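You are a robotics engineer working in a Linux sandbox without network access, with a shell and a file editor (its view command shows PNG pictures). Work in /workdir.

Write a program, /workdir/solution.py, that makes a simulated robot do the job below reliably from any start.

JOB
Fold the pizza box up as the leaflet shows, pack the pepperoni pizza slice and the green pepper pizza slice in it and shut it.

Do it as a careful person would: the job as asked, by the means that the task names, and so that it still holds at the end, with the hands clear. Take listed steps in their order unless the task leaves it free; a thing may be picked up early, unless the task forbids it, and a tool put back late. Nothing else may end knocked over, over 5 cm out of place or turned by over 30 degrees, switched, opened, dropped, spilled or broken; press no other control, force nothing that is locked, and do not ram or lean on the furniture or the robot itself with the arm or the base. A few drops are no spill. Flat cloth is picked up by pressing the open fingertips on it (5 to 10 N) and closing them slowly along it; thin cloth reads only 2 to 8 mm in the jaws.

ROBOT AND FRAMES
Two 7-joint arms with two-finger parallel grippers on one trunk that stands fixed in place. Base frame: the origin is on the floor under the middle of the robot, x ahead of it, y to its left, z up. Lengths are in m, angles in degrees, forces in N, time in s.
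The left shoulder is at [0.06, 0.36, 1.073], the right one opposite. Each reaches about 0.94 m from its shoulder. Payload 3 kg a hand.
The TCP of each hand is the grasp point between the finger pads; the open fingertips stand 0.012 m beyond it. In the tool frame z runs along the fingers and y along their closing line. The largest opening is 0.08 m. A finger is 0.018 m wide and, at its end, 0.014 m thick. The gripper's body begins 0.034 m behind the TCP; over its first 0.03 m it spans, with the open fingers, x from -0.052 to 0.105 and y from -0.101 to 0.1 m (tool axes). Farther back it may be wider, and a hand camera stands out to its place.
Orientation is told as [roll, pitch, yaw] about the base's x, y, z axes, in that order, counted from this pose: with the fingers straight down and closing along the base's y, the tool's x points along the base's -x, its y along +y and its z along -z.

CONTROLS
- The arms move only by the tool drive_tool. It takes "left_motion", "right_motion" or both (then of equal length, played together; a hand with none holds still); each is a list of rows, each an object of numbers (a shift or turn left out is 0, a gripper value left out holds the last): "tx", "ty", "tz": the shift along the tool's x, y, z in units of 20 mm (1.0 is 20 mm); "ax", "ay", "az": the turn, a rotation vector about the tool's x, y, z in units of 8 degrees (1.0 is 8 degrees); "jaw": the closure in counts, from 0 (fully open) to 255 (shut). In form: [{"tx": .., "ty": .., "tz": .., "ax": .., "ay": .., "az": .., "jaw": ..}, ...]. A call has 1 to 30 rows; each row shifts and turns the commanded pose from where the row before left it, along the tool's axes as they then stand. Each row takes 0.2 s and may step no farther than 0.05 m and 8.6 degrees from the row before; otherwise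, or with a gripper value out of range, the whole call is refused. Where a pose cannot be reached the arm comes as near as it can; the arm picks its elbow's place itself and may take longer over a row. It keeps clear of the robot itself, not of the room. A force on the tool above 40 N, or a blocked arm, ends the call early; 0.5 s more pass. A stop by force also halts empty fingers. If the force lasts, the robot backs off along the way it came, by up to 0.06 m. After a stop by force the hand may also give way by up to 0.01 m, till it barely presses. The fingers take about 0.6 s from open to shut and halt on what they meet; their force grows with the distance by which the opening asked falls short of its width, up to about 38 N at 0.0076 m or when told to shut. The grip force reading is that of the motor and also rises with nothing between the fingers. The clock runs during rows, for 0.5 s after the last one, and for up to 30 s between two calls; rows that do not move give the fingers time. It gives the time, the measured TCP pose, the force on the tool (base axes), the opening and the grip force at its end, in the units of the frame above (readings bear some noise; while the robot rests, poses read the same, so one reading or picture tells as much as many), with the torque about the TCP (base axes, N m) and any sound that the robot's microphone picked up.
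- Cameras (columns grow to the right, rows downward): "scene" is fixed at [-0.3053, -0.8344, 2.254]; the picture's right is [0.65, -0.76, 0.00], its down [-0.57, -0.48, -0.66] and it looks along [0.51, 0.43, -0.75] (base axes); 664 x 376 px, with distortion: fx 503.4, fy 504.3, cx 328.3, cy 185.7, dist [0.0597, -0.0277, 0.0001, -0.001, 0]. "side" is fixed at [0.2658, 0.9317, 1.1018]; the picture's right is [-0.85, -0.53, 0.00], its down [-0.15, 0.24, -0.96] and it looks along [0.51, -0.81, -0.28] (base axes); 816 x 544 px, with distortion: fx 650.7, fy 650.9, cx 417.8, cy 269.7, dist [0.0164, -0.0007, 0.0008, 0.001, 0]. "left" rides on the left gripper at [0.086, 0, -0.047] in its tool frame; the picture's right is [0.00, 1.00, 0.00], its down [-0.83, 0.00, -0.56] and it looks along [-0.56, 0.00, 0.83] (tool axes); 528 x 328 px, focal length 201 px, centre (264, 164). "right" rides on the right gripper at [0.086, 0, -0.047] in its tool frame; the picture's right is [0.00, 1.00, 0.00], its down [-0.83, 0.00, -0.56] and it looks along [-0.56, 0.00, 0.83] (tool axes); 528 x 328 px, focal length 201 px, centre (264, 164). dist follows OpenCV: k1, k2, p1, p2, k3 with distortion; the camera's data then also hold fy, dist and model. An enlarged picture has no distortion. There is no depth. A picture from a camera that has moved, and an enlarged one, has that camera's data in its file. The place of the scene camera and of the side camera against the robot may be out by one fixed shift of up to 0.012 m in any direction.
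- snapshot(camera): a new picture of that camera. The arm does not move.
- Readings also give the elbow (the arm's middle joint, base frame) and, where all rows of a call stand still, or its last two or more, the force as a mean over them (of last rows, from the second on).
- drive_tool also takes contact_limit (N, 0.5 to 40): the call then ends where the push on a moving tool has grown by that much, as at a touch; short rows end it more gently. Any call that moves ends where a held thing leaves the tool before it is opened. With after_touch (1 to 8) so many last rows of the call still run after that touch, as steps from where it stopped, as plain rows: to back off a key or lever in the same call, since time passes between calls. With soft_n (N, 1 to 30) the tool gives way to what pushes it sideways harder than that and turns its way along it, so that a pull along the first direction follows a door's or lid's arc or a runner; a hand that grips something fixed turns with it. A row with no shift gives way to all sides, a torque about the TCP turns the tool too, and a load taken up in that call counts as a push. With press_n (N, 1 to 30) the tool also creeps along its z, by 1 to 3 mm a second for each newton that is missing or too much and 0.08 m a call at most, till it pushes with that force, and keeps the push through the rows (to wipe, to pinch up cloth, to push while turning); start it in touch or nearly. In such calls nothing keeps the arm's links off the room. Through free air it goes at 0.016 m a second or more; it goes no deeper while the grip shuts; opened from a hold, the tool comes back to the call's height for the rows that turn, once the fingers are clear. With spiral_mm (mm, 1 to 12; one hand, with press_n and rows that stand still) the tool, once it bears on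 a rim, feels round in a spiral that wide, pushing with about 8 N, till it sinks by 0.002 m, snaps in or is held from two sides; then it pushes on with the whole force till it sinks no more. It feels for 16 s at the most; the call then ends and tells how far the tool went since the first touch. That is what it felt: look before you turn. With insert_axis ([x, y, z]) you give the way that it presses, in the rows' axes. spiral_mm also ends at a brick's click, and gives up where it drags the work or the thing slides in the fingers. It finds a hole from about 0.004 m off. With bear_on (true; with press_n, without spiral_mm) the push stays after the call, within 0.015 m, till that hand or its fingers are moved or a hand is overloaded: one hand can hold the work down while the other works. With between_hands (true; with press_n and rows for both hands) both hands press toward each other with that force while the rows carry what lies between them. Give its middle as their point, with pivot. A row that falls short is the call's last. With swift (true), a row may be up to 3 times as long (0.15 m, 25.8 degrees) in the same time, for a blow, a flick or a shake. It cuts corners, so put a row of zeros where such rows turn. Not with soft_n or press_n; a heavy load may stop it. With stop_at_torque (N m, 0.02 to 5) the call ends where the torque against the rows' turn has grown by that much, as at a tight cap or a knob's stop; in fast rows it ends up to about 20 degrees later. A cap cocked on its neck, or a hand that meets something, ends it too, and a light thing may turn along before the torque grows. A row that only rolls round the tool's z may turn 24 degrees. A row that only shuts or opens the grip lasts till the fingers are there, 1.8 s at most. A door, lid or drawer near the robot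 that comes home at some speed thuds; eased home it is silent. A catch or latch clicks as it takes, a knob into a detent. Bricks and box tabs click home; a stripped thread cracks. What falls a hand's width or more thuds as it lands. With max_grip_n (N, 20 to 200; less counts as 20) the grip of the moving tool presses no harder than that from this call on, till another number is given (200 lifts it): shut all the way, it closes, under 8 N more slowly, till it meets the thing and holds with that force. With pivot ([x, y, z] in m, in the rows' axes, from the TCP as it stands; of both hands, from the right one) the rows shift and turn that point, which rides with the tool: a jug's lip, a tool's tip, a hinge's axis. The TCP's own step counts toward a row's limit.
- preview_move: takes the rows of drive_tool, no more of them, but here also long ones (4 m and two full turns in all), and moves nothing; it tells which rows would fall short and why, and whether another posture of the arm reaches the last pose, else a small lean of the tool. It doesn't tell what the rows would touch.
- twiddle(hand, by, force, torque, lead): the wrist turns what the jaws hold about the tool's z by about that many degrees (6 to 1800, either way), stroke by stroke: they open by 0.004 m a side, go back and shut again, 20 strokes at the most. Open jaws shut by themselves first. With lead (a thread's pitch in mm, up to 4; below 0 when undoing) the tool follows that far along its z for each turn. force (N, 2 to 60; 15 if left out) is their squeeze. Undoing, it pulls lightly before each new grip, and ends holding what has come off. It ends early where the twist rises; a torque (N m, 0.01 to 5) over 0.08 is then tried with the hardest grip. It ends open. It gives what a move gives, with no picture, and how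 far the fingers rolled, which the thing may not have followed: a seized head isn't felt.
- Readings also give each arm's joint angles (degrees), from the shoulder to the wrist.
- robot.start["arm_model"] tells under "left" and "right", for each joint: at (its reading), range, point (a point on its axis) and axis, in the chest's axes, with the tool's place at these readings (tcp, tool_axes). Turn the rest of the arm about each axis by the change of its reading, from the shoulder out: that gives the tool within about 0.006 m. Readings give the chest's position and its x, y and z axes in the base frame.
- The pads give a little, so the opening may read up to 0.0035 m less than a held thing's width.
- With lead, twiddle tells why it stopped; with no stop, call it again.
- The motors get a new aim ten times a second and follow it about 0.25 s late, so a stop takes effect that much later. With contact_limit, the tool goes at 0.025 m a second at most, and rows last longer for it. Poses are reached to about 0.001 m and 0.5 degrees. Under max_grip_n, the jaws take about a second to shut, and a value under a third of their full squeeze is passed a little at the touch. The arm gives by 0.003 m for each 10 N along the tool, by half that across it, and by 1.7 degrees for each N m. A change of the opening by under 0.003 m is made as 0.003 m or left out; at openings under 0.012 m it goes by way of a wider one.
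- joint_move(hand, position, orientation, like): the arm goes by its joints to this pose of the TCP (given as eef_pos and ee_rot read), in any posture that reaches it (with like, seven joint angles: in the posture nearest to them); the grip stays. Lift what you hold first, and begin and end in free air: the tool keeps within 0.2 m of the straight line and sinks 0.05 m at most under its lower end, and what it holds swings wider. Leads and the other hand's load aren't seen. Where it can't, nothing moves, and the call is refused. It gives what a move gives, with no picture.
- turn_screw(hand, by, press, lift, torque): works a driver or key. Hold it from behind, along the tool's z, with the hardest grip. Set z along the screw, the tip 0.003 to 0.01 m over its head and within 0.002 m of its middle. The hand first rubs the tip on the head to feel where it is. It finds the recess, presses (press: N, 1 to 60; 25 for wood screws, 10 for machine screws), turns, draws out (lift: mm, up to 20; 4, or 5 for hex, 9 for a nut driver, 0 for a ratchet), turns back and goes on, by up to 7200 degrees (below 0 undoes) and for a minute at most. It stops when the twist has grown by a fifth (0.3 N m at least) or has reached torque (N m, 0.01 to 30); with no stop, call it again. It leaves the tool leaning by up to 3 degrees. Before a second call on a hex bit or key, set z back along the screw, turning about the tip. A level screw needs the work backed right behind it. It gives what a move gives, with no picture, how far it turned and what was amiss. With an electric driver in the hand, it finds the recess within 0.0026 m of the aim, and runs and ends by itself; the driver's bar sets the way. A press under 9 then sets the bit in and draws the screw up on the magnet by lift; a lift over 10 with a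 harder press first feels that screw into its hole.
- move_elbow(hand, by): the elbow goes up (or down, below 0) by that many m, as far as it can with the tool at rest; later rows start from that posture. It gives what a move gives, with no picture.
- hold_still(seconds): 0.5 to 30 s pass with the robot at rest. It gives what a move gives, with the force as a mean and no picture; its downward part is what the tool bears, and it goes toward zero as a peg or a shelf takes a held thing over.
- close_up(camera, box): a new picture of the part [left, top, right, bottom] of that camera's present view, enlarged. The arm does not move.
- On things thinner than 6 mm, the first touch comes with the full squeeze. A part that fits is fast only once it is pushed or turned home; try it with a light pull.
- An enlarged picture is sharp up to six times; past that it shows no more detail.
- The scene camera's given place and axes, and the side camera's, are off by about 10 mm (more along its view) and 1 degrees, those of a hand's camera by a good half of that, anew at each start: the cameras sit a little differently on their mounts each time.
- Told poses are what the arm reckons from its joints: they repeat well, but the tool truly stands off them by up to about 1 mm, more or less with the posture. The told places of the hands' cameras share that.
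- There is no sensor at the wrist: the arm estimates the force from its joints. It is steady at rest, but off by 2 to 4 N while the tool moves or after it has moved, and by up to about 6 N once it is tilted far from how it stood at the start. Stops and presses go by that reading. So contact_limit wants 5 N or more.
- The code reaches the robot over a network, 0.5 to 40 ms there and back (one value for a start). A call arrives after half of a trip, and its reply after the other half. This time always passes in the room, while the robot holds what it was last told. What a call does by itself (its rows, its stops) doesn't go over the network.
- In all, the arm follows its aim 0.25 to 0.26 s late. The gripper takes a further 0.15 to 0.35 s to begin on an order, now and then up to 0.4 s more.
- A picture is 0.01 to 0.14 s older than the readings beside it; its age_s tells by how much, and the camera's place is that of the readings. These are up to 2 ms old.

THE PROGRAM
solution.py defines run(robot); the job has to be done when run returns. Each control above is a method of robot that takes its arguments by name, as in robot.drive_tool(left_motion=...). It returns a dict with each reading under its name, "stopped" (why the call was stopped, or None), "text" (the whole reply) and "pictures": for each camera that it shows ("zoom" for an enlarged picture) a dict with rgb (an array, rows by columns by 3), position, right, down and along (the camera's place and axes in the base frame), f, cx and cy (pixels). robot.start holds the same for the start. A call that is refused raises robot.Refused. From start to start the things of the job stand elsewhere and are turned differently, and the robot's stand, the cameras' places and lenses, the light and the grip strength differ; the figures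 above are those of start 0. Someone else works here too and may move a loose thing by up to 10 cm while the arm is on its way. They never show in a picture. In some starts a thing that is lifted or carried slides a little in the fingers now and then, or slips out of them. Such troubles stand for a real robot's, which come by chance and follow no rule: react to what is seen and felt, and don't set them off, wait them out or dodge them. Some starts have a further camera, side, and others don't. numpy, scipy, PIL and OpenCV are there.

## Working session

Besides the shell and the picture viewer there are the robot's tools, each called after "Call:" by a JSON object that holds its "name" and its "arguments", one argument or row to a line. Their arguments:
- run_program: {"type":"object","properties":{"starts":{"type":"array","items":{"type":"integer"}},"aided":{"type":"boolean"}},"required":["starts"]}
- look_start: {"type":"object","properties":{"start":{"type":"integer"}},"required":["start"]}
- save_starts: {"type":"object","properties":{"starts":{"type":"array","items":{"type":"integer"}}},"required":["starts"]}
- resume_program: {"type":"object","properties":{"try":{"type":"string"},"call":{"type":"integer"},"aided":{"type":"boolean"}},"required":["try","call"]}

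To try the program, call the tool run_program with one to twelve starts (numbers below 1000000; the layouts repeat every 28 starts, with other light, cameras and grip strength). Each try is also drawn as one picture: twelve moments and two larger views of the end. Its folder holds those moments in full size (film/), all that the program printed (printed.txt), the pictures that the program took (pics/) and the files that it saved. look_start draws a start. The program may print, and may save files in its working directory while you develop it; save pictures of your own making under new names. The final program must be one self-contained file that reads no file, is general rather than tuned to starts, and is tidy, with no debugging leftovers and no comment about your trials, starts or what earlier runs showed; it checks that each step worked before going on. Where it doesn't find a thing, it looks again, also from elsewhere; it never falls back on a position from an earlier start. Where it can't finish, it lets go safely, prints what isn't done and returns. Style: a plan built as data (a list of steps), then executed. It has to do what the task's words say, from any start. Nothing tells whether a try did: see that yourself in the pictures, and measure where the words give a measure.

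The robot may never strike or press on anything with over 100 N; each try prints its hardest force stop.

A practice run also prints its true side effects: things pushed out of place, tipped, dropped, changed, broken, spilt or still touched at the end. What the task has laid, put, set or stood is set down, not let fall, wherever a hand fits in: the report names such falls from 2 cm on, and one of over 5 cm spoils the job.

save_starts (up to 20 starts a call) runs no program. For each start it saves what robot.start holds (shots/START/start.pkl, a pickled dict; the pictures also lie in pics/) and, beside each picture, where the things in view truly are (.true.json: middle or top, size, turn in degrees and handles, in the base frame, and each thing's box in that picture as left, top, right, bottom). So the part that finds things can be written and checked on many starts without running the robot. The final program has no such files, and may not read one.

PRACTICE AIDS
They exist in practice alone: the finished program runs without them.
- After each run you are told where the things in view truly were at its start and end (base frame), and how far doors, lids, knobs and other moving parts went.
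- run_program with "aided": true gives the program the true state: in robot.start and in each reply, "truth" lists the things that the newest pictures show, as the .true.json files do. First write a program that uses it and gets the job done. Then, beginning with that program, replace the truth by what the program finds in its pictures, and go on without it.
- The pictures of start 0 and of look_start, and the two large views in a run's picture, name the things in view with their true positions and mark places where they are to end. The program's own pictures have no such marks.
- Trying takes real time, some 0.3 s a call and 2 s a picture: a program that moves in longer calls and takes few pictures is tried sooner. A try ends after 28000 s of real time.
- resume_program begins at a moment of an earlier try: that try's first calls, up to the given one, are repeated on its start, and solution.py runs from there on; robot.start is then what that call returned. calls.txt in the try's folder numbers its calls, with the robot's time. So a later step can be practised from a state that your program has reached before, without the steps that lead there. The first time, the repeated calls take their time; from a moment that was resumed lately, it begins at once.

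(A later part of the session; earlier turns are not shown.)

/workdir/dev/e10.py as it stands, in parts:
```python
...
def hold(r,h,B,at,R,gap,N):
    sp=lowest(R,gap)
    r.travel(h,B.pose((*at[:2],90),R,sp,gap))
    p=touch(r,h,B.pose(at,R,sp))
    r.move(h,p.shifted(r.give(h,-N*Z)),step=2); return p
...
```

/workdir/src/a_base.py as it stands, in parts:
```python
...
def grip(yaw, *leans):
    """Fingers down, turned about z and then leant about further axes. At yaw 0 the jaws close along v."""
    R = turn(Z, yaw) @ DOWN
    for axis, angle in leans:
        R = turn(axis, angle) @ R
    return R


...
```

```bash
cd /workdir; cat dev/hooks.py; cat dev/mk.sh dev/last.sh dev/tile.py dev/offl.py; cat dev/e10.py
```

```text
# ---------------- dev only ----------------
import pickle, sys, time
from PIL import Image
_log=open('log.txt','w'); _print=print
def print(*a,**k):
    _print(*a,**k,file=_log); _log.flush()
np.set_printoptions(suppress=True,linewidth=220,precision=1)
def _seg(a,b,n=8): return a+(b-a)*np.linspace(0,1,n)[:,None]
HB=[((-9,9),(-54,54),(-5,12)),((-24,24),(-101,101),(-60,-34)),((-31,31),(-103,103),(-108,-60)),((-53,-28),(-18,18),(-80,-43)),((75,108),(-17,17),(-81,-48))]
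def _boxpts(bx,d=12):
    g=[np.linspace(a,b,max(2,int((b-a)/d)+1)) for a,b in bx]
    return np.stack(np.meshgrid(*g),-1).reshape(-1,3)
HP=np.vstack([_boxpts(b) for b in HB[1:]])
def spheres(arm,q):
    P,A,p,R=arm.forward(np.array(q,float)); z=R[:,2]
    S=[np.c_[_seg(P[0],P[2]),[65]*8],np.c_[_seg(P[2],P[3],3),[68]*3],np.c_[_seg(P[3],P[4],10),[58]*10],np.c_[_seg(P[4],p-210*z,3),[55]*3],np.c_[_seg(p-250*z,p-150*z,4),[52,52,48,44]]]
    b=-arm.outward*A[5]; f=(P[3]-P[4])/np.linalg.norm(P[3]-P[4])
    S.append(np.array([[*(P[4]+75*b),55],[*(P[4]+85*b+50*f),40],[*(P[4]+80*b+100*f),35],[*(P[4]+55*b+160*f),40]]))
    return np.vstack(S),p,R
def boxdist(pts,p,R,gap):
    L=(pts-p)@R; out=[]
    for i,b in enumerate(HB):
        b=np.array(b,float)
        if i==0: b[1]=(-gap/2-24,gap/2+24); b[2]=(-34,12)
        d=np.maximum(b[:,0]-L,L-b[:,1]); out.append(np.linalg.norm(np.maximum(d,0),axis=1)+np.minimum(d.max(1),0))
    return np.min(out,0)
def clearance(rig):
    S={h:spheres(rig.arms[h],rig.read[h+'_joint angles']) for h in HANDS}
    a,b=S['left'][0],S['right'][0]
    arm=(np.linalg.norm(a[:,None,:3]-b[None,:,:3],axis=2)-a[:,3:]-b[:,3]).min()
    hand=1e9
    for h,o in(('left','right'),('right','left')):
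        s,p,R=S[h]; s2,p2,R2=S[o]
        hand=min(hand,(boxdist(s2[:,:3],p,R,rig.gap(h))-s2[:,3]).min(),boxdist(HP@R2.T+p2,p,R,rig.gap(h)).min())
    return round(arm),round(hand)
_Rig=Rig
class Rig(_Rig):
    def __init__(s,robot):
        s.T={}; s.k=0; s.cams={}; s.n=0; s.stops=0; s.rec=[]; s.robot=robot
        st=dict(robot.start)
        s.eat(st)
        if 'left_eef_pos' not in st or 'chest position' not in st: st.update(robot.hold_still(seconds=0.5)); s.n+=1
        st.setdefault('arm_model',ARM_MODEL)
        class P: pass
        p=P(); p.start=st
        _Rig.__init__(s,p); s.robot=robot
    def eat(s,r):
        for t in r.get('truth',[]) or []: s.T[t['name'].replace('pizza box ','')]=t; t['n']=s.n
    def call(s,name,**a):
        try: r=_Rig.call(s,name,**a)
        except s.robot.Refused as e:
            print('REFUSED',name,str(e)[:200]); raise
        s.n+=1; s.eat(r)
        if r.get('stopped'):
            print('STOP',s.n,r['stopped'][:200]); s.stops+=1
            if s.stops>25: raise SystemExit
        for l in r['text'].split('\n'):
            if 'out of reach' in l: print('SHORT',s.n,l[:200]); raise SystemExit
            if 'sound' in l or 'heard' in l: print('SOUND',s.n,l[:200])
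        if name in('drive_tool','joint_move'):
            c=clearance(s)
            if min(c)<6: print('CLEAR',s.n,c)
        return r
    def play(s,paths,**o):
        ok=_Rig.play(s,paths,**o)
        for h in HANDS:
            if ok: s.rec.append((h,s.read[h+'_joint angles'],s.pose(h).p-s.aim[h].p,Rotation.from_matrix(s.pose(h).R@s.aim[h].R.T).as_rotvec(),s.force(h),s.read[h+'_torque']))
        pickle.dump(s.rec,open('rec.pkl','wb'))
        return ok
    def st(s,h,tag='',B=None):
        B=B or s.B; p=s.pose(h)
        print(' ',s.n,tag,h[0],'tip',B.local(p.p+12*p.R[:,2]),'err',(p.p-s.aim[h].p)@B.axes,'F',s.force(h)@B.axes,'w %.1f %.1f'%(s.gap(h),s.read[h+'_grip_force']),'cl',clearance(s))
    def zoom(s,cam,P,rad):
        if cam not in s.cams or cam in HANDS: s.cams[cam]=s.call('snapshot',camera=cam)['pictures'][cam]
        pic=s.cams[cam]
        d=P/1000-pic['position']; z=d@pic['along']
        u=pic['cx']+pic['f']*(d@pic['right'])/z; v=pic['cy']+pic['f']*(d@pic['down'])/z; r=pic['f']*rad/1000/z
        H,W=pic['rgb'].shape[:2]; ru=r*W/H
        return s.call('close_up',camera=cam,box=[int(max(0,u-ru)),int(max(0,v-r)),int(min(W,u+ru)),int(min(H,v+r))])['pictures']['zoom']
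    def save(s,img,tag):
        s.k+=1; Image.fromarray(img).save('v%02d_%s.png'%(s.k,str(tag).replace(' ','')))
    def true(s):
        M={'pizza box':(0,0),'right side':(91.5,0),'left side':(-91.5,0),'front wall':(0,-96.5),'back wall':(0,96.5)}
        n=max(s.T[k]['n'] for k in M if k in s.T)
        ks=[k for k in M if k in s.T and s.T[k]['n']>=n-1]
        if len(ks)<2: return s.B
        A=np.array([M[k] for k in ks]);Q=1000*np.array([s.T[k].get('pivot',s.T[k]['centre'])[:2] for k in ks]);a=A-A.mean(0);q=Q-Q.mean(0)
        th=np.degrees(np.arctan2((a[:,0]*q[:,1]-a[:,1]*q[:,0]).sum(),(a*q).sum()))
        c=Q.mean(0)-turn(Z,th)[:2,:2]@A.mean(0)
        s.B=Frame((*c,740),th) if abs(th)<90 else Frame((*c,740),wrap(th+180),-1)
        return s.B
    def ang(s,k): return s.T[k]['now']
    def look(s,tag,P=(0,0,30),rad=170,cams=('scene',)):
        if not hasattr(s,'B'):
            s.cams['scene']=s.call('snapshot',camera='scene')['pictures']['scene']; s.true()
        for c in cams:
            if c in HANDS: s.save(s.call('snapshot',camera=c)['pictures'][c]['rgb'],tag+c[0])
            else: s.save(s.zoom(c,s.B.point(*P),rad)['rgb'],tag)
        B=s.true(); b=s.T['pizza box']
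        print('LOOK',s.n,tag,B.origin[:2],round(B.yaw,1),'t',b['tilt'],b['centre'][2],' '.join('%s=%d%s'%(k.replace('left ','L').replace('right ','R').replace('front ','f').replace('back ','b').replace(' ',''),round(t['now']),'' if t['n']>=s.n-len(cams) else '?') for k,t in sorted(s.T.items()) if 'now' in t and abs(t['now'])>1.5))
        return B
#!/bin/bash
cd /workdir; cat src/a_base.py dev/armmodel.txt dev/hooks.py "$@" > solution.py; python3 -m py_compile solution.py
#!/bin/bash
ls -d /workdir/runs/* | tail -1
import sys
from PIL import Image
# tile.py cols width files...
cols=int(sys.argv[1]); w=int(sys.argv[2]); fs=sys.argv[3:]
ims=[Image.open(f).convert('RGB') for f in fs]
ims=[i.resize((w,int(i.size[1]*w/i.size[0])),Image.LANCZOS) for i in ims]
h=max(i.size[1] for i in ims); rows=(len(ims)+cols-1)//cols
W=Image.new('RGB',(w*cols,h*rows))
from PIL import ImageDraw
d=ImageDraw.Draw(W)
for k,i in enumerate(ims):
    W.paste(i,(w*(k%cols),h*(k//cols))); d.text((w*(k%cols)+2,h*(k//cols)+2),fs[k].split('/')[-1][:-4],fill=(255,255,0))
W.save('/workdir/dev/a.png')
import os; os.makedirs('/tmp/o',exist_ok=True); os.chdir('/tmp/o')
exec(open('/workdir/src/a_base.py').read()+open('/workdir/dev/armmodel.txt').read()+open('/workdir/dev/hooks.py').read())
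print=_print
d=pickle.load(open('/workdir/shots/1/start.pkl','rb'))
class _R: start=d
rig=Rig(_R)
def clear2(pl,pr,ql=None,qr=None,sw=15):
    rig.read=dict(d); m=[]
    for h,p,q in(('left',pl,ql),('right',pr,qr)):
        if q is None: q,e=rig.arms[h].posture(p,sw); m.append(round(e,1))
        rig.read[h+'_joint angles']=q; rig.read[h+'_grip_width']=(p.gap or 20)/1000
    return clearance(rig),m
def touch(r,h,pose,hover=10):
    r.move(h,pose.shifted(Z*hover)); r.move(h,pose.shifted(Z*2.5),step=4)
    r.move(h,pose.shifted(r.give(h,-6*Z)-Z),step=1.2)
    return pose.shifted(Z*(r.pose(h).p[2]-pose.p[2]))
def hold(r,h,B,at,R,gap,N):
    sp=lowest(R,gap)
    r.travel(h,B.pose((*at[:2],90),R,sp,gap))
    p=touch(r,h,B.pose(at,R,sp))
    r.move(h,p.shifted(r.give(h,-N*Z)),step=2); return p
def run(robot):
    r=Rig(robot); B=r.look('s'); K,F='left','right'
    r.travel(K,B.pose((0,300,150),grip(-90)))
    for s in(-1,1):
      name='left side' if s<0 else 'right side'
      for var,N in (('pad',11),('pad',15),('outer',12),('outer',16)):
        hp=hold(r,F,B,(-s*50,0,3),grip(180 if s<0 else 0,(U,25)),20,20); r.st(F)
        B=r.look('hold'); v=5
        if var=='pad': R=grip(-90,(V,s*3.8)); sp=(0,s*28,12); gap=56
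        else: R=grip(-90,(V,s*1)); sp=(0,-s*24,12); gap=20
        r.travel(K,B.pose((s*146,v+30,70),R,sp,gap))
        p=touch(r,K,B.pose((s*144,v,0),R,sp)); r.st(K,'touch'); z=B.local(p.p+p.R@sp)[2]
        r.move(K,B.pose((s*141,v,z+0.1),R,sp),step=2)
        r.settle(K,B.pose((s*141,v,z+0.1),R,sp)); r.st(K,'near')
        off=r.aim[K].p-r.pose(K).p
        def at(th,n,t=0):
            d=B.way(s*cos(th),0,sin(th)); nn=B.way(-s*sin(th),0,cos(th))
            return B.pose((s*(91.5+48*cos(th)),v,z+0.1+48*sin(th)),R,sp).shifted(off+r.give(K,-n*d+t*nn))
        r.play({K:r.line(K,[at(0,N,-1)],1),F:r.aim[F].towards(hp.shifted(r.give(F,-20*Z+B.way(s*N*0.4,0,0))),0.4,8)}); r.st(K,'push'); r.st(F)
        r.play({K:[at(2,N,2),at(6,N,4),at(12,N,5),at(20,N,5),at(28,N*.9,5),at(36,N*.7,5)]}); r.st(K,'lift')
        B=r.look('up'+var)
        r.shift(K,B.way(s*25,0,-5)); r.shift(K,B.way(0,100,80))
        r.move(F,hp.shifted(Z*2),step=4); r.shift(F,Z*60)
        B=r.look('rel')
        if r.ang(name)>5: break
      r.travel(K,B.pose((0,300,150),grip(-90)))
```

View /workdir/start0/pics/000_scene.png

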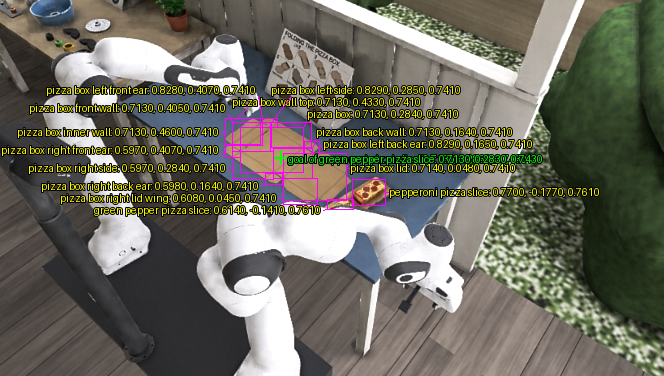

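```bash
cd /workdir; ls runs/003_start1 runs/003_start1/pics runs/027_start1; cat shots/1/pics/000_scene.true.json | head -c 6000; cat dev/rect.py; cat dev/t2.py; cat dev/e11.py | head -50
```

```text
runs/003_start1:
calls.txt
film
film.png
pics
printed.txt
solution.py

runs/003_start1/pics:
000_left.json
000_left.png
000_right.json
000_right.png
000_scene.json
000_scene.png
000_side.json
000_side.png
001_zoom.json
001_zoom.png
002_zoom.json
002_zoom.png
003_zoom.json
003_zoom.png

runs/027_start1:
calls.txt
film
film.png
log.txt
pics
prev.pkl
printed.txt
rec.pkl
solution.py
{"time_s": 0.0, "things": [{"name": "pizza box", "centre": [0.642, 0.087, 0.741], "size": [0.183, 0.193, 0.003], "yaw": -3.0, "tilt": 0, "foot_top_z": [0.74, 0.743], "box": [287, 195, 389, 260]}, {"name": "pepperoni pizza slice", "centre": [0.618, -0.292, 0.761], "size": [0.054, 0.13, 0.018], "yaw": -115.0, "tilt": 0, "foot_top_z": [0.752, 0.77], "box": [395, 146, 435, 173]}, {"name": "pizza box inside", "top": [0.642, 0.088, 0.743], "size": [0.156, 0.156], "yaw": -3.0}, {"name": "green pepper pizza slice", "centre": [0.759, -0.367, 0.761], "size": [0.054, 0.13, 0.018], "yaw": -120.0, "tilt": 0, "foot_top_z": [0.752, 0.77], "box": [370, 124, 404, 148]}, {"name": "pizza box left back ear", "centre": [0.532, 0.212, 0.741], "handles": [[0.543, 0.232, 0.741]], "moves": "turns", "axis": [1.0, -0.05, 0.0], "pivot": [0.53, 0.185, 0.741], "now": 0.0, "shut_open": [90.0, 0.0], "box": [332, 259, 361, 280]}, {"name": "pizza box back wall", "centre": [0.648, 0.207, 0.741], "moves": "turns", "axis": [1.0, -0.05, 0.0], "pivot": [0.647, 0.183, 0.741], "now": -0.0, "shut_open": [90.0, 0.0], "box": [273, 229, 344, 272]}, {"name": "pizza box left side", "centre": [0.526, 0.092, 0.741], "moves": "turns", "axis": [0.05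, 1.0, 0.0], "pivot": [0.551, 0.091, 0.741], "now": 0.0, "shut_open": [90.0, 0.0], "box": [345, 220, 404, 268]}, {"name": "pizza box left lid wing", "centre": [0.548, 0.331, 0.741], "handles": [[0.535, 0.342, 0.741]], "moves": "turns", "axis": [0.05, 1.0, 0.0], "pivot": [0.566, 0.327, 0.741], "now": 0.0, "shut_open": [90.0, 0.0], "box": [279, 272, 333, 323]}, {"name": "pizza box lid", "centre": [0.653, 0.323, 0.741], "moves": "turns", "axis": [1.0, -0.05, 0.0], "pivot": [0.649, 0.231, 0.741], "now": 0.0, "shut_open": [90.0, 0.0], "box": [218, 239, 331, 321]}, {"name": "pizza box right back ear", "centre": [0.763, 0.201, 0.741], "handles": [[0.76, 0.222, 0.741]], "moves": "turns", "axis": [1.0, -0.05, 0.0], "pivot": [0.763, 0.174, 0.741], "now": 0.0, "shut_open": [90.0, 0.0], "box": [262, 221, 286, 239]}, {"name": "pizza box right side", "centre": [0.757, 0.081, 0.741], "moves": "turns", "axis": [-0.05, -1.0, 0.0], "pivot": [0.733, 0.082, 0.741], "now": 0.0, "shut_open": [90.0, 0.0], "box": [273, 189, 332, 229]}, {"name": "pizza box left front ear", "centre": [0.521, -0.03, 0.741], "handles": [[0.529, -0.053, 0.741]], "moves": "turns", "axis": [-1.0, 0.05, 0.0], "pivot": [0.521, -0.001, 0.741], "now": -0.0, "shut_open": [90.0, 0.0], "box": [389, 210, 412, 227]}, {"name": "serving board", "centre": [0.688, -0.329, 0.746], "size": [0.1, 0.33, 0.012], "yaw": -118.0, "tilt": 0, "foot_top_z": [0.74, 0.752], "box": [365, 126, 443, 182]}, {"name": "pizza box front wall", "centre": [0.636, -0.034, 0.741], "moves": "turns", "axis": [-1.0, 0.05, 0.0], "pivot": [0.637, -0.01, 0.741], "now": -0.0, "shut_open": [90.0, 0.0], "box": [333, 187, 399, 220]}, {"name": "pizza box wall top", "centre": [0.635, -0.061, 0.741], "moves": "turns", "axis": [-1.0, 0.05, 0.0], "pivot": [0.635, -0.058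, 0.741], "now": -0.0, "shut_open": [90.0, 0.0], "box": [344, 187, 398, 211]}, {"name": "pizza box right lid wing", "centre": [0.759, 0.321, 0.741], "handles": [[0.773, 0.331, 0.741]], "moves": "turns", "axis": [-0.05, -1.0, 0.0], "pivot": [0.74, 0.318, 0.741], "now": 0.0, "shut_open": [90.0, 0.0], "box": [214, 239, 272, 280]}]}import numpy as np, json, cv2
from PIL import Image
def load(f):
    d=json.load(open(f[:-4]+'.json')); d={k:(np.array(v) if isinstance(v,list) else v) for k,v in d.items()}
    d['rgb']=np.array(Image.open(f).convert('RGB')); return d
def proj(c,P):
    d=P-c['position']; z=d@c['along']; x=d@c['right']/z; y=d@c['down']/z
    if 'dist' in c:
        k1,k2,p1,p2,k3=c['dist']; r2=x*x+y*y; k=1+k1*r2+k2*r2*r2+k3*r2**3
        x,y=x*k+2*p1*x*y+p2*(r2+2*x*x),y*k+p1*(r2+2*y*y)+2*p2*x*y
    return np.stack([c['cx']+c['f']*x,c['cy']+c.get('fy',c['f'])*y],-1)
def rectify(c,o,yaw,xr,yr,res,z=0.743):
    xs=np.arange(xr[0],xr[1],res); ys=np.arange(yr[0],yr[1],res)
    Y,X=np.meshgrid(ys,xs); a=np.radians(yaw)
    P=np.stack([o[0]+X*np.cos(a)-Y*np.sin(a),o[1]+X*np.sin(a)+Y*np.cos(a),X*0+z],-1)
    uv=proj(c,P).astype(np.float32)-0.5
    return cv2.remap(c['rgb'],uv[...,0],uv[...,1],cv2.INTER_CUBIC)
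exec(open('/workdir/dev/offl.py').read())
for c in ((642,87),(600,200)):
  B=Frame((*c,740),0)
  for s in(-1,1):
    for var in('pad','outer'):
        if var=='pad': R=grip(-90,(V,s*3.8)); sp=(0,s*28,12); gap=56
        else: R=grip(-90,(V,s*1)); sp=(0,-s*24,12); gap=20
        o=[]
        for hu,hv,Rh in((45,-10,grip(-90,(U,38))),(20,-20,grip(-90,(U,38))),(50,-20,grip(180 if s<0 else 0,(U,28)))):
            o.append([clear2(B.pose((s*u,30,z),R,sp,gap),B.pose((-s*hu,hv,3),Rh,lowest(Rh,20),20)) for u,z in((140,0),(125,30))])
        print(c,s,var,o)
import re
def run(robot):
    r=Rig(robot); B=Frame((640,50,800),0); r.B=B; D=[]
    for Rr,R in ((grip(180,(U,25)),grip(-90)),(grip(90,(U,25)),grip(-90,(U,-15))),(grip(90),grip(-180))):
        r.travel('left',B.pose((0,330,100),R,gap=20))
        r.travel('right',B.pose((0,0,0),Rr,gap=20))
        print('u   ',*['%5d'%u for u in range(-200,161,30)])
        for z in (0,40,80,120):
            o=[]
            for u in range(-200,161,30):
                P=[B.pose((u,330,z),R)]+[B.pose((u,220-10*k,z),R) for k in range(29)]
                t=robot.preview_move(left_motion=r.rows('left',P))['text']
                m=re.search(r'\(row (\d+): ([^;]*); short by ([\d.]+)',t)
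                o.append('    -' if not m else '%4d%s'%(220-10*(int(m[1])-2)+1000*float(m[3]),' ' if 'other' in m[2] else '*'))
                D.append((r.read['right_joint angles'],r.pose('right').p,r.pose('right').R,[(p.p,p.R) for p in P],m.groups() if m else None))
            print('z%3d'%z,*o)
    pickle.dump(D,open('prev.pkl','wb'))
```

```bash
cd /workdir; python3 dev/tile.py 2 800 runs/003_start1/pics/001_zoom.png runs/003_start1/pics/002_zoom.png runs/003_start1/pics/003_zoom.png runs/003_start1/pics/000_side.png; cat runs/022_start1/log.txt | head -80
```

```text
press 17.7 right p [0.6865 0.0799 0.7567] err [-0.2  0.1 12.9] rot [0.1, 35.2, -92.8] F [-6.9, -2.7, 21.9] w 0.03 0.1 t 10.3
LOOK hold [0.642  0.0866] -2.9 tilt 0 0.741 {} FL [ 0.  -0.1  0.4] FR [-6.9 -2.7 21.9]
 left p [0.4885 0.1048 0.7578] err [0.8 0.4 0.8] rot [0.0, -0.2, -3.0] F [-0.7, -1.0, 0.4] w 0.0203 0.2 t 14.9
 left p [0.4884 0.1041 0.7515] err [ 0.7 -0.3  1. ] rot [0.0, -0.3, -3.0] F [1.1, -1.8, 2.8] w 0.0203 0.1 t 17.6
STOP stopped in row 11 (left hand): the force on the tool passed its limit at 40 N (the reading
 left p [0.4979 0.1046 0.7518] err [0. 0. 0.] rot [0.0, 0.2, -3.0] F [2.0, 2.4, 10.1] w 0.0203 0.1 t 20.3
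 right p [0.6898 0.0794 0.7571] err [ 3.1 -0.4 13.3] rot [0.2, 35.3, -92.8] F [0.7, 0.7, 0.0] w 0.0304 0.0 t 20.3
 left p [0.513  0.1031 0.7855] err [-0.6 -0.  -0.7] rot [0.0, 0.2, -3.1] F [-0.4, 0.5, 0.4] w 0.0203 0.1 t 22.1
LOOK upxface [0.6496 0.0866] -2.7 tilt 0 0.741 {} FL [-0.4  0.5  0.4] FR [0.4 0.8 1.2]
LOOK rel [0.6492 0.0866] -2.9 tilt 0 0.742 {} FL [-0.3 -1.  -0.2] FR [ 2.8  0.5 -1.2]
press 1.9 right p [0.6972 0.0798 0.757 ] err [ 3.3 -0.  21.1] rot [0.3, 35.5, -92.8] F [-2.6, 0.4, 16.4] w 0.0304 1.1 t 34.1
LOOK hold [0.6494 0.0866] -2.7 tilt 0 0.741 {} FL [-0.1 -1.  -0.2] FR [-2.6  0.4 16.4]
 left p [0.4838 0.1036 0.7566] err [-0.9 -0.9  0.3] rot [1.9, 0.0, -92.7] F [0.3, -1.1, 1.0] w 0.0101 0.1 t 39.8
 left p [0.4844 0.1032 0.7523] err [-0.3 -1.3  2.5] rot [2.0, 0.0, -92.7] F [-0.3, 0.2, 4.1] w 0.0101 0.3 t 41.7
 left p [0.4977 0.1021 0.7521] err [-4.4 -1.6  2.3] rot [1.1, 0.0, -92.8] F [-13.7, 1.1, 10.8] w 0.0097 0.0 t 44.6
 right p [0.7003 0.0788 0.757 ] err [ 6.4 -1.  21.1] rot [0.6, 35.5, -92.7] F [5.3, 2.0, 13.1] w 0.0293 0.1 t 44.6
 left p [0.5117 0.1022 0.7857] err [-0.2 -1.   0.2] rot [2.0, -0.1, -92.7] F [0.5, -0.2, -0.8] w 0.0101 0.1 t 46.3
LOOK upouter [0.6564 0.0862] -3.2 tilt 0 0.741 {'Lside': 10} FL [ 0.5 -0.2 -0.8] FR [ 5.4  1.9 13.6]
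LOOK rel [0.6548 0.086 ] -3.2 tilt 0 0.742 {'Lside': 10} FL [-0.4 -0.8 -0.9] FR [ 2.2  1.4 -0.3]
press 0.9 right p [0.6128 0.0827 0.757 ] err [ 3.2 -1.3 21.6] rot [0.2, 35.3, -93.0] F [-5.7, -1.1, 21.2] w 0.0304 0.2 t 60.4
LOOK hold [0.655 0.086] -3.4 tilt 0 0.741 {'Lside': 10} FL [-0.3 -1.6  0.6] FR [-5.7 -1.1 21.2]
SHORT ['left hand out of reach, approached as far as the arm can: row 1 (row 1: the arm would meet the other arm; short by 0.005 m and 0.0 degrees)']
```

View /workdir/dev/a.png

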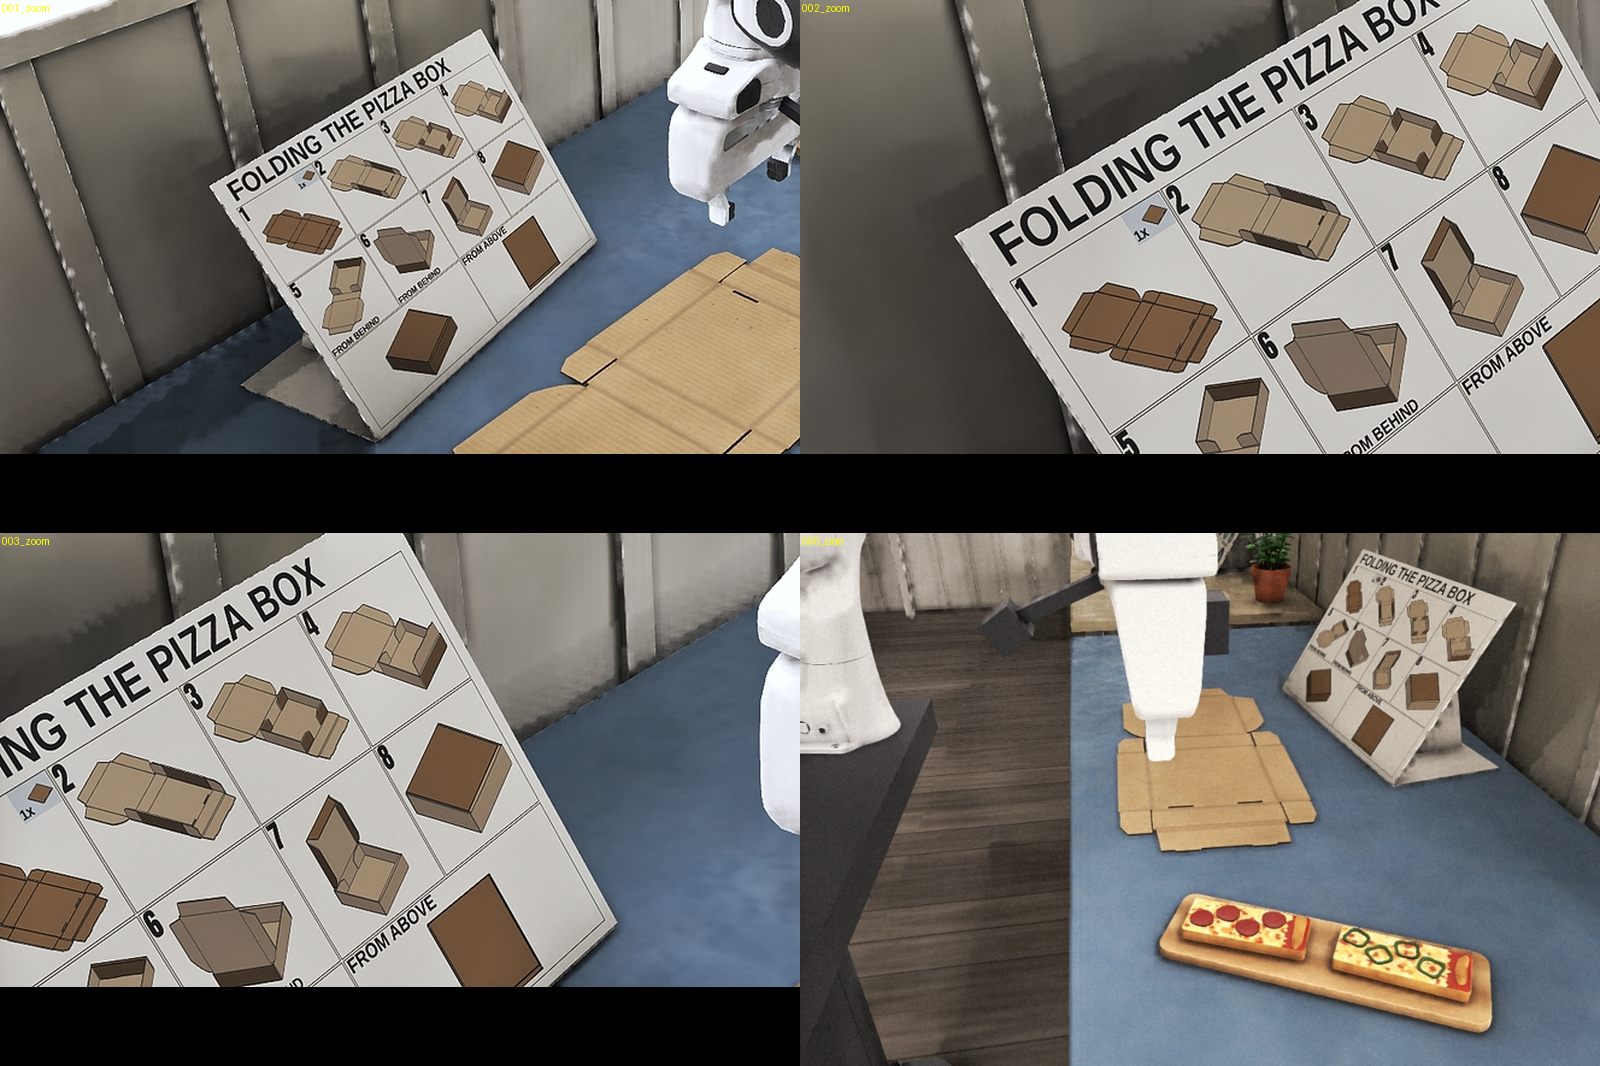

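```bash
cd /workdir; cat dev/summ.py; python3 dev/summ.py; cat runs/015_start1/printed.txt | tail -20 | cut -c1-400; ls runs/015_start1
```

```text
import json,glob,pickle,numpy as np
for s in range(28):
    T={}
    for f in glob.glob(f'shots/{s}/pics/*.true.json'):
        for t in json.load(open(f))['things']: T[t['name']]=t
    d=pickle.load(open(f'shots/{s}/start.pkl','rb'))
    b=T['pizza box']
    print(s,'box',b['centre'],b['size'],b['yaw'],'side' in d['pictures'], d['left_eef_pos'],d['right_eef_pos'],d['chest position'])
    for n in T:
        if 'slice' in n or 'pizza box' not in n: print('     ',n,T[n].get('centre'),T[n].get('size'),T[n].get('yaw'))
    print('     ',len(T), T['pizza box inside']['size'])
0 box [0.713, 0.284, 0.741] [0.183, 0.193, 0.003] -180.0 True [0.5931, 0.3036, 1.0371] [0.3913, -0.6182, 1.0052] [0.0001, 0.0001, 1.0731]
      pepperoni pizza slice [0.77, -0.177, 0.761] [0.054, 0.13, 0.018] 80.0
      green pepper pizza slice [0.614, -0.141, 0.761] [0.054, 0.13, 0.018] 75.0
      16 [0.156, 0.156]
1 box [0.642, 0.087, 0.741] [0.183, 0.193, 0.003] -3.0 True [0.572, 0.1691, 1.0199] [0.5203, -0.3766, 1.0498] [0.0, 0.0, 1.073]
      pepperoni pizza slice [0.618, -0.292, 0.761] [0.054, 0.13, 0.018] -115.0
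      green pepper pizza slice [0.759, -0.367, 0.761] [0.054, 0.13, 0.018] -120.0
      serving board [0.688, -0.329, 0.746] [0.1, 0.33, 0.012] -118.0
      16 [0.156, 0.156]
2 box [0.731, 0.213, 0.741] [0.183, 0.193, 0.003] -8.0 True [0.5166, 0.3017, 1.008] [0.5534, -0.163, 1.0575] [0.0001, -0.0, 1.0728]
      pepperoni pizza slice [0.679, -0.252, 0.761] [0.054, 0.13, 0.018] -72.0
      green pepper pizza slice [0.833, -0.21, 0.761] [0.054, 0.13, 0.018] -77.0
      serving board [0.756, -0.231, 0.746] [0.1, 0.33, 0.012] -75.0
      16 [0.156, 0.156]
3 box [0.7, 0.198, 0.741] [0.183, 0.193, 0.003] -8.0 True [0.5457, 0.2736, 1.0155] [0.4486, -0.7358, 0.9782] [-0.0, -0.0001, 1.0729]
      pepperoni pizza slice [0.737, -0.217, 0.761] [0.054, 0.13, 0.018] -95.0
      green pepper pizza slice [0.896, -0.24, 0.761] [0.054, 0.13, 0.018] -100.0
      16 [0.156, 0.156]
4 box [0.681, 0.253, 0.741] [0.183, 0.193, 0.003] 29.0 True [0.558, 0.316, 0.9803] [0.6298, -0.15, 1.039] [0.0002, 0.0, 1.0731]
      pepperoni pizza slice [0.693, -0.055, 0.761] [0.054, 0.13, 0.018] -88.0
      green pepper pizza slice [0.853, -0.057, 0.761] [0.054, 0.13, 0.018] -93.0
      serving board [0.773, -0.056, 0.746] [0.1, 0.33, 0.012] -91.0
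      16 [0.156, 0.156]
5 box [0.66, 0.252, 0.741] [0.183, 0.193, 0.003] -19.0 True [0.6092, 0.3021, 0.9756] [0.5497, -0.1218, 1.0355] [-0.0, -0.0001, 1.073]
      pepperoni pizza slice [0.703, -0.234, 0.761] [0.054, 0.13, 0.018] -13.0
      green pepper pizza slice [0.747, -0.08, 0.761] [0.054, 0.13, 0.018] -18.0
      16 [0.156, 0.156]
6 box [0.691, 0.119, 0.741] [0.183, 0.193, 0.003] 36.0 True [0.4999, 0.2128, 1.0054] [0.5088, -0.2105, 1.0608] [0.0001, -0.0001, 1.073]
      pepperoni pizza slice [0.704, -0.26, 0.761] [0.054, 0.13, 0.018] -46.0
      green pepper pizza slice [0.825, -0.156, 0.761] [0.054, 0.13, 0.018] -51.0
      serving board [0.764, -0.208, 0.746] [0.1, 0.33, 0.012] -49.0
      16 [0.156, 0.156]
7 box [0.629, 0.203, 0.741] [0.183, 0.193, 0.003] 28.0 True [0.4497, 0.2925, 0.9861] [0.5488, -0.1858, 1.0374] [-0.0001, 0.0, 1.073]
      pepperoni pizza slice [0.847, -0.062, 0.761] [0.054, 0.13, 0.018] 142.0
      green pepper pizza slice [0.743, -0.183, 0.761] [0.054, 0.13, 0.018] 137.0
      serving board [0.795, -0.123, 0.746] [0.1, 0.33, 0.012] 139.0
      16 [0.156, 0.156]
8 box [0.691, 0.179, 0.741] [0.183, 0.193, 0.003] -9.0 True [0.5468, 0.2114, 1.0372] [0.5842, -0.3556, 0.9915] [0.0001, 0.0001, 1.073]
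      pepperoni pizza slice [0.84, -0.3, 0.761] [0.054, 0.13, 0.018] 88.0
      green pepper pizza slice [0.681, -0.286, 0.761] [0.054, 0.13, 0.018] 83.0
      serving board [0.76, -0.293, 0.746] [0.1, 0.33, 0.012] 85.0
      16 [0.156, 0.156]
9 box [0.651, 0.179, 0.741] [0.183, 0.193, 0.003] -22.0 True [0.5325, 0.3193, 1.0384] [0.6104, -0.1821, 1.0414] [0.0001, -0.0001, 1.0729]
      pepperoni pizza slice [0.733, -0.26, 0.761] [0.054, 0.13, 0.018] 46.0
      green pepper pizza slice [0.624, -0.143, 0.761] [0.054, 0.13, 0.018] 41.0
      serving board [0.678, -0.201, 0.746] [0.1, 0.33, 0.012] 43.0
      16 [0.156, 0.156]
10 box [0.714, 0.093, 0.741] [0.183, 0.193, 0.003] 0.0 True [0.5319, 0.2187, 1.0343] [0.483, -0.281, 1.0238] [-0.0, 0.0003, 1.0729]
      pepperoni pizza slice [0.701, -0.193, 0.761] [0.054, 0.13, 0.018] -93.0
      green pepper pizza slice [0.86, -0.209, 0.761] [0.054, 0.13, 0.018] -98.0
      serving board [0.78, -0.201, 0.746] [0.1, 0.33, 0.012] -96.0
      16 [0.156, 0.156]
11 box [0.692, 0.393, 0.741] [0.183, 0.193, 0.003] 8.0 True [0.5103, 0.3262, 0.9767] [0.6708, -0.114, 0.9744] [-0.0001, -0.0001, 1.0731]
      pepperoni pizza slice [0.841, -0.092, 0.761] [0.054, 0.13, 0.018] 151.0
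      green pepper pizza slice [0.756, -0.227, 0.761] [0.054, 0.13, 0.018] 146.0
      serving board [0.799, -0.16, 0.746] [0.1, 0.33, 0.012] 148.0
      16 [0.156, 0.156]
12 box [0.723, 0.166, 0.741] [0.183, 0.193, 0.003] -1.0 True [0.506, 0.1663, 1.0268] [0.5128, -0.2548, 0.9898] [0.0001, 0.0001, 1.0729]
      pepperoni pizza slice [0.71, -0.19, 0.761] [0.054, 0.13, 0.018] 144.0
      green pepper pizza slice [0.609, -0.314, 0.761] [0.054, 0.13, 0.018] 139.0
      serving board [0.659, -0.252, 0.746] [0.1, 0.33, 0.012] 141.0
      15 [0.156, 0.156]
13 box [0.649, 0.226, 0.741] [0.183, 0.193, 0.003] 24.0 True [0.5671, 0.2841, 1.0695] [0.394, -0.6145, 1.0081] [0.0001, -0.0001, 1.0729]
      pepperoni pizza slice [0.865, -0.125, 0.761] [0.054, 0.13, 0.018] 123.0
      green pepper pizza slice [0.726, -0.205, 0.761] [0.054, 0.13, 0.018] 118.0
      16 [0.156, 0.156]
14 box [0.616, 0.098, 0.741] [0.183, 0.193, 0.003] 17.0 True [0.5708, 0.1494, 1.0782] [0.5117, -0.2289, 1.036] [-0.0, -0.0, 1.0729]
      pepperoni pizza slice [0.901, -0.168, 0.761] [0.054, 0.13, 0.018] 141.0
      green pepper pizza slice [0.793, -0.287, 0.761] [0.054, 0.13, 0.018] 136.0
      16 [0.156, 0.156]
15 box [0.615, 0.07, 0.741] [0.183, 0.193, 0.003] -13.0 True [0.4825, 0.0548, 1.0375] [0.4769, -0.3531, 1.081] [0.0, 0.0, 1.073]
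      pepperoni pizza slice [0.801, -0.428, 0.761] [0.054, 0.13, 0.018] 32.0
      green pepper pizza slice [0.723, -0.288, 0.761] [0.054, 0.13, 0.018] 27.0
      16 [0.156, 0.156]
16 box [0.571, 0.301, 0.741] [0.183, 0.193, 0.003] -8.0 True [0.5719, 0.3897, 1.0476] [0.5502, -0.1686, 1.0296] [0.0001, 0.0, 1.0731]
      pepperoni pizza slice [0.789, -0.085, 0.761] [0.054, 0.13, 0.018] 75.0
      green pepper pizza slice [0.637, -0.034, 0.761] [0.054, 0.13, 0.018] 70.0
      serving board [0.713, -0.06, 0.746] [0.1, 0.33, 0.012] 72.0
      16 [0.156, 0.156]
17 box [0.635, 0.232, 0.741] [0.183, 0.193, 0.003] 22.0 True [0.4532, 0.2794, 1.0648] [0.4038, -0.6007, 1.0149] [-0.0001, 0.0, 1.0731]
      pepperoni pizza slice [0.685, -0.181, 0.761] [0.054, 0.13, 0.018] -30.0
      green pepper pizza slice [0.773, -0.047, 0.761] [0.054, 0.13, 0.018] -35.0
      16 [0.156, 0.156]
18 box [0.653, 0.084, 0.741] [0.183, 0.193, 0.003] -8.0 True [0.6616, 0.1808, 1.0486] [0.3053, -0.7006, 0.9729] [0.0001, -0.0002, 1.073]
      pepperoni pizza slice [0.705, -0.428, 0.761] [0.054, 0.13, 0.018] 20.0
      green pepper pizza slice [0.658, -0.275, 0.761] [0.054, 0.13, 0.018] 15.0
      16 [0.156, 0.156]
19 box [0.687, 0.23, 0.741] [0.183, 0.193, 0.003] -5.0 True [0.4952, 0.2259, 1.0824] [0.3739, -0.6388, 1.0058] [-0.0002, -0.0001, 1.0731]
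      pepperoni pizza slice [0.906, -0.234, 0.761] [0.054, 0.13, 0.018] 62.0
      green pepper pizza slice [0.77, -0.151, 0.761] [0.054, 0.13, 0.018] 57.0
      12 [0.156, 0.156]
20 box [0.64, 0.282, 0.741] [0.183, 0.193, 0.003] 9.0 True [0.5757, 0.3058, 0.976] [0.5571, -0.1224, 1.0344] [0.0001, 0.0001, 1.073]
      pepperoni pizza slice [0.783, -0.066, 0.761] [0.054, 0.13, 0.018] -168.0
      green pepper pizza slice [0.809, -0.224, 0.761] [0.054, 0.13, 0.018] -173.0
      16 [0.156, 0.156]
21 box [0.644, 0.249, 0.741] [0.183, 0.193, 0.003] 3.0 True [0.6028, 0.3346, 1.0718] [0.402, -0.6038, 1.0275] [0.0, 0.0001, 1.073]
      pepperoni pizza slice [0.862, -0.058, 0.761] [0.054, 0.13, 0.018] 175.0
      green pepper pizza slice [0.839, -0.216, 0.761] [0.054, 0.13, 0.018] 170.0
      16 [0.156, 0.156]
22 box [0.682, 0.236, 0.741] [0.183, 0.193, 0.003] 4.0 True [0.539, 0.3073, 0.9865] [0.6282, -0.1897, 1.0223] [-0.0001, -0.0001, 1.0728]
      pepperoni pizza slice [0.621, -0.101, 0.761] [0.054, 0.13, 0.018] -136.0
      green pepper pizza slice [0.727, -0.221, 0.761] [0.054, 0.13, 0.018] -141.0
      serving board [0.674, -0.161, 0.746] [0.1, 0.33, 0.012] -139.0
      16 [0.156, 0.156]
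23 box [0.7, 0.11, 0.741] [0.183, 0.193, 0.003] -7.0 True [0.6618, 0.188, 0.982] [0.5272, -0.2497, 1.0627] [-0.0, 0.0, 1.0733]
      pepperoni pizza slice [0.913, -0.218, 0.761] [0.054, 0.13, 0.018] 90.0
      green pepper pizza slice [0.753, -0.211, 0.761] [0.054, 0.13, 0.018] 85.0
      16 [0.156, 0.156]
24 box [0.616, 0.134, 0.741] [0.183, 0.193, 0.003] -3.0 True [0.5416, 0.2163, 1.0242] [0.4625, -0.2638, 1.0135] [0.0001, 0.0001, 1.0729]
      pepperoni pizza slice [0.591, -0.345, 0.761] [0.054, 0.13, 0.018] 1.0
      green pepper pizza slice [0.598, -0.185, 0.761] [0.054, 0.13, 0.018] -4.0
      serving board [0.595, -0.265, 0.746] [0.1, 0.33, 0.012] -2.0
      16 [0.156, 0.156]
25 box [0.703, 0.151, 0.741] [0.183, 0.193, 0.003] 0.0 True [0.6153, 0.246, 1.0634] [0.5108, -0.169, 1.025] [-0.0001, 0.0001, 1.073]
      pepperoni pizza slice [0.754, -0.128, 0.761] [0.054, 0.13, 0.018] 89.0
      green pepper pizza slice [0.594, -0.118, 0.761] [0.054, 0.13, 0.018] 84.0
      serving board [0.674, -0.123, 0.746] [0.1, 0.33, 0.012] 86.0
      16 [0.156, 0.156]
26 box [0.699, 0.178, 0.741] [0.183, 0.193, 0.003] 38.0 True [0.6046, 0.3047, 1.0637] [0.5908, -0.1692, 1.0002] [0.0001, -0.0, 1.0728]
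      pepperoni pizza slice [0.668, -0.2, 0.761] [0.054, 0.13, 0.018] -60.0
      green pepper pizza slice [0.812, -0.129, 0.761] [0.054, 0.13, 0.018] -65.0
      serving board [0.74, -0.164, 0.746] [0.1, 0.33, 0.012] -63.0
      16 [0.156, 0.156]
27 box [0.663, 0.161, 0.741] [0.183, 0.193, 0.003] 3.0 True [0.5857, 0.3248, 1.0062] [0.5878, -0.2015, 1.0273] [-0.0002, -0.0, 1.073]
      pepperoni pizza slice [0.778, -0.101, 0.761] [0.054, 0.13, 0.018] 121.0
      green pepper pizza slice [0.636, -0.175, 0.761] [0.054, 0.13, 0.018] 116.0
      serving board [0.707, -0.138, 0.746] [0.1, 0.33, 0.012] 118.0
      16 [0.156, 0.156]
calls.txt
film
film.png
log.txt
pics
printed.txt
solution.py
```

```bash
cd /workdir; python3 - <<'E'
s=open('dev/e10.py').read()
s=s.replace("(('pad',11),('pad',15),('outer',12),('outer',16))","(('outer',11),('outer',15),('pad',12),('pad',16))")
s=s.replace("hp=hold(r,F,B,(-s*50,0,3),grip(180 if s<0 else 0,(U,25)),20,20)","hp=hold(r,F,B,(-s*50,-20,3),grip(180 if s<0 else 0,(U,28)),20,20)").replace("v=5","v=15")
open('dev/e10.py','w').write(s)
E
dev/mk.sh dev/e10.py
```

```text
(no output)
```

Call:
{"name": "run_program", "arguments": {
  "starts": [1],
  "aided": true
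}}

```text
start 1: the program ran to its end; ended at 62 s after 44 calls; force stops 0; side effects: pizza box is still touched; picture: runs/028_start1/film.png
truly, at the start (base frame, m): pizza box middle [0.642, 0.087, 0.741], turned -3.0 degrees; pepperoni pizza slice middle [0.618, -0.292, 0.761], turned -115.0 degrees; pizza box inside top [0.642, 0.088, 0.743], turned -3.0 degrees; green pepper pizza slice middle [0.759, -0.367, 0.761], turned -120.0 degrees; pizza box left back ear middle [0.532, 0.212, 0.741], turned to 0.0 degrees (shut 90.0, open 0.0); pizza box back wall middle [0.648, 0.207, 0.741], turned to -0.0 degrees (shut 90.0, open 0.0); pizza box left side middle [0.526, 0.092, 0.741], turned to 0.0 degrees (shut 90.0, open 0.0); pizza box left lid wing middle [0.548, 0.331, 0.741], turned to 0.0 degrees (shut 90.0, open 0.0); pizza box lid middle [0.653, 0.323, 0.741], turned to 0.0 degrees (shut 90.0, open 0.0); pizza box right back ear middle [0.763, 0.201, 0.741], turned to 0.0 degrees (shut 90.0, open 0.0); pizza box right side middle [0.757, 0.081, 0.741], turned to 0.0 degrees (shut 90.0, open 0.0); pizza box left front ear middle [0.521, -0.03, 0.741], turned to -0.0 degrees (shut 90.0, open 0.0); serving board middle [0.688, -0.329, 0.746], turned -118.0 degrees; pizza box front wall middle [0.636, -0.034, 0.741], turned to -0.0 degrees (shut 90.0, open 0.0); pizza box wall top middle [0.635, -0.061, 0.741], turned to -0.0 degrees (shut 90.0, open 0.0); pizza box right lid wing middle [0.759, 0.321, 0.741], turned to 0.0 degrees (shut 90.0, open 0.0)
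truly, at the end (base frame, m): pizza box middle [0.642, 0.087, 0.741], turned -3.0 degrees; pepperoni pizza slice middle [0.618, -0.292, 0.761], turned -115.0 degrees; pizza box inside top [0.642, 0.089, 0.743], turned -3.0 degrees; green pepper pizza slice middle [0.759, -0.367, 0.761], turned -120.0 degrees; pizza box right side middle [0.757, 0.082, 0.746], turned to 11.3 degrees (shut 90.0, open 0.0); pizza box left side middle [0.526, 0.093, 0.746], turned to 11.4 degrees (shut 90.0, open 0.0); pizza box right back ear middle [0.762, 0.202, 0.746], turned to 0.0 degrees (shut 90.0, open 0.0); pizza box front wall middle [0.636, -0.033, 0.742], turned to 0.0 degrees (shut 90.0, open 0.0); pizza box left front ear middle [0.521, -0.03, 0.746], turned to -0.0 degrees (shut 90.0, open 0.0); pizza box back wall middle [0.647, 0.208, 0.741], turned to 0.1 degrees (shut 90.0, open 0.0); pizza box left back ear middle [0.532, 0.213, 0.746], turned to 0.0 degrees (shut 90.0, open 0.0); pizza box right front ear middle [0.751, -0.04, 0.746], turned to 0.0 degrees (shut 90.0, open 0.0); pizza box wall top middle [0.635, -0.061, 0.742], turned to -0.0 degrees (shut 90.0, open 0.0); pizza box inner wall middle [0.633, -0.087, 0.742], turned to -0.0 degrees (shut 90.0, open 0.0); box leaflet middle [0.976, 0.227, 0.873], turned -82.0 degrees; pizza box right lid wing middle [0.758, 0.322, 0.742], turned to 0.0 degrees (shut 90.0, open 0.0)
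truly, parts that move: pizza box left back ear turns from 90 (shut) to 0 (open) degrees: 0 at the start, 0 to 0 on the way, 0 at the end; pizza box back wall turns from 90 (shut) to 0 (open) degrees: -0 at the start, -0 to 0.1 on the way, 0.1 at the end; pizza box left side turns from 90 (shut) to 0 (open) degrees: 0 at the start, 0 to 34.7 on the way, 11.4 at the end; pizza box left lid wing turns from 90 (shut) to 0 (open) degrees: 0 at the start, 0 to 0 on the way, 0 at the end; pizza box lid turns from 90 (shut) to 0 (open) degrees: 0 at the start, 0 to 0 on the way, -0 at the end; pizza box right back ear turns from 90 (shut) to 0 (open) degrees: 0 at the start, 0 to 0 on the way, 0 at the end; pizza box right side turns from 90 (shut) to 0 (open) degrees: 0 at the start, 0 to 33.6 on the way, 11.3 at the end; pizza box left front ear turns from 90 (shut) to 0 (open) degrees: -0 at the start, -0 to -0 on the way, -0 at the end
```

```bash
cd /workdir; cat $(dev/last.sh)/log.txt
```

```text
LOOK 2 s [642.   86.6] -2.9 t 0 0.741 
  9  r tip [49.2 -0.2 11.1] err [ 2.7  0.1 11.4] F [ 1.7  1.8 19.5] w 17.9 0.1 cl (224, 207)
LOOK 10 hold [642.   86.6] -2.9 t 0 0.741 
  15 touch l tip [-167.9   14.8    0.1] err [ 0.9 -0.6  4.2] F [-0.1  2.6 11.6] w 20.3 0.9 cl (25, 58)
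  17 near l tip [-164.4   15.     0.5] err [ 1.6 -0.   0.4] F [0.5 0.1 1.1] w 20.3 0.0 cl (23, 57)
  18 push l tip [-162.3   15.3    0.8] err [-2.3 -0.4  0. ] F [-10.2  -0.6   2.5] w 17.5 0.1 cl (20, 56)
  18  r tip [49.1 -0.  11.1] err [ 5.  -0.5 12.2] F [ 6.7  1.  19.1] w 18.3 0.1 cl (20, 56)
  19 lift l tip [-153.8   15.9   27.8] err [-2.1  0.3 -1.2] F [-8.   1.5 -0.1] w 17.9 0.0 cl (15, 34)
LOOK 20 upouter [642.2  86.8] -3.0 t 0 0.741 Lside=35
LOOK 25 rel [642.2  87. ] -3.1 t 0 0.741 Lside=11
  32  r tip [-50.8   0.1  11.5] err [ 2.3  0.6 10.4] F [ 1.  -0.1 18.3] w 18.3 0.0 cl (206, 206)
LOOK 33 hold [642.   86.8] -3.1 t 0 0.741 Lside=11
  38 touch l tip [166.8  15.5  -0.7] err [-0.1  0.3  5.1] F [-3.5  0.7  9.1] w 19.1 0.0 cl (8, 22)
  40 near l tip [165.3  14.6  -0.5] err [-0.4 -1.1  0.4] F [-0.5 -1.7  0.8] w 19.9 0.1 cl (7, 23)
  41 push l tip [163.   15.2  -0.7] err [ 3.1 -0.1  3.3] F [ 6.6 -0.7  3.7] w 19.5 0.1 cl (7, 27)
  41  r tip [-50.4   0.3  11.3] err [-0.   1.4  9.5] F [-2.6  0.6 19.3] w 17.9 0.1 cl (7, 27)
  42 lift l tip [153.6  16.4  25.8] err [2.3 1.  0.9] F [ 9.5  0.5 -0.5] w 17.9 0.1 cl (13, 50)
LOOK 43 upouter [641.4  87.4] -2.7 t 0 0.741 Lside=11 Rside=34
SHORT 44 left hand out of reach, approached as far as the arm can: row 1 (row 1: the arm is stretched; short by 0.008 m and 0.0 degrees)
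```

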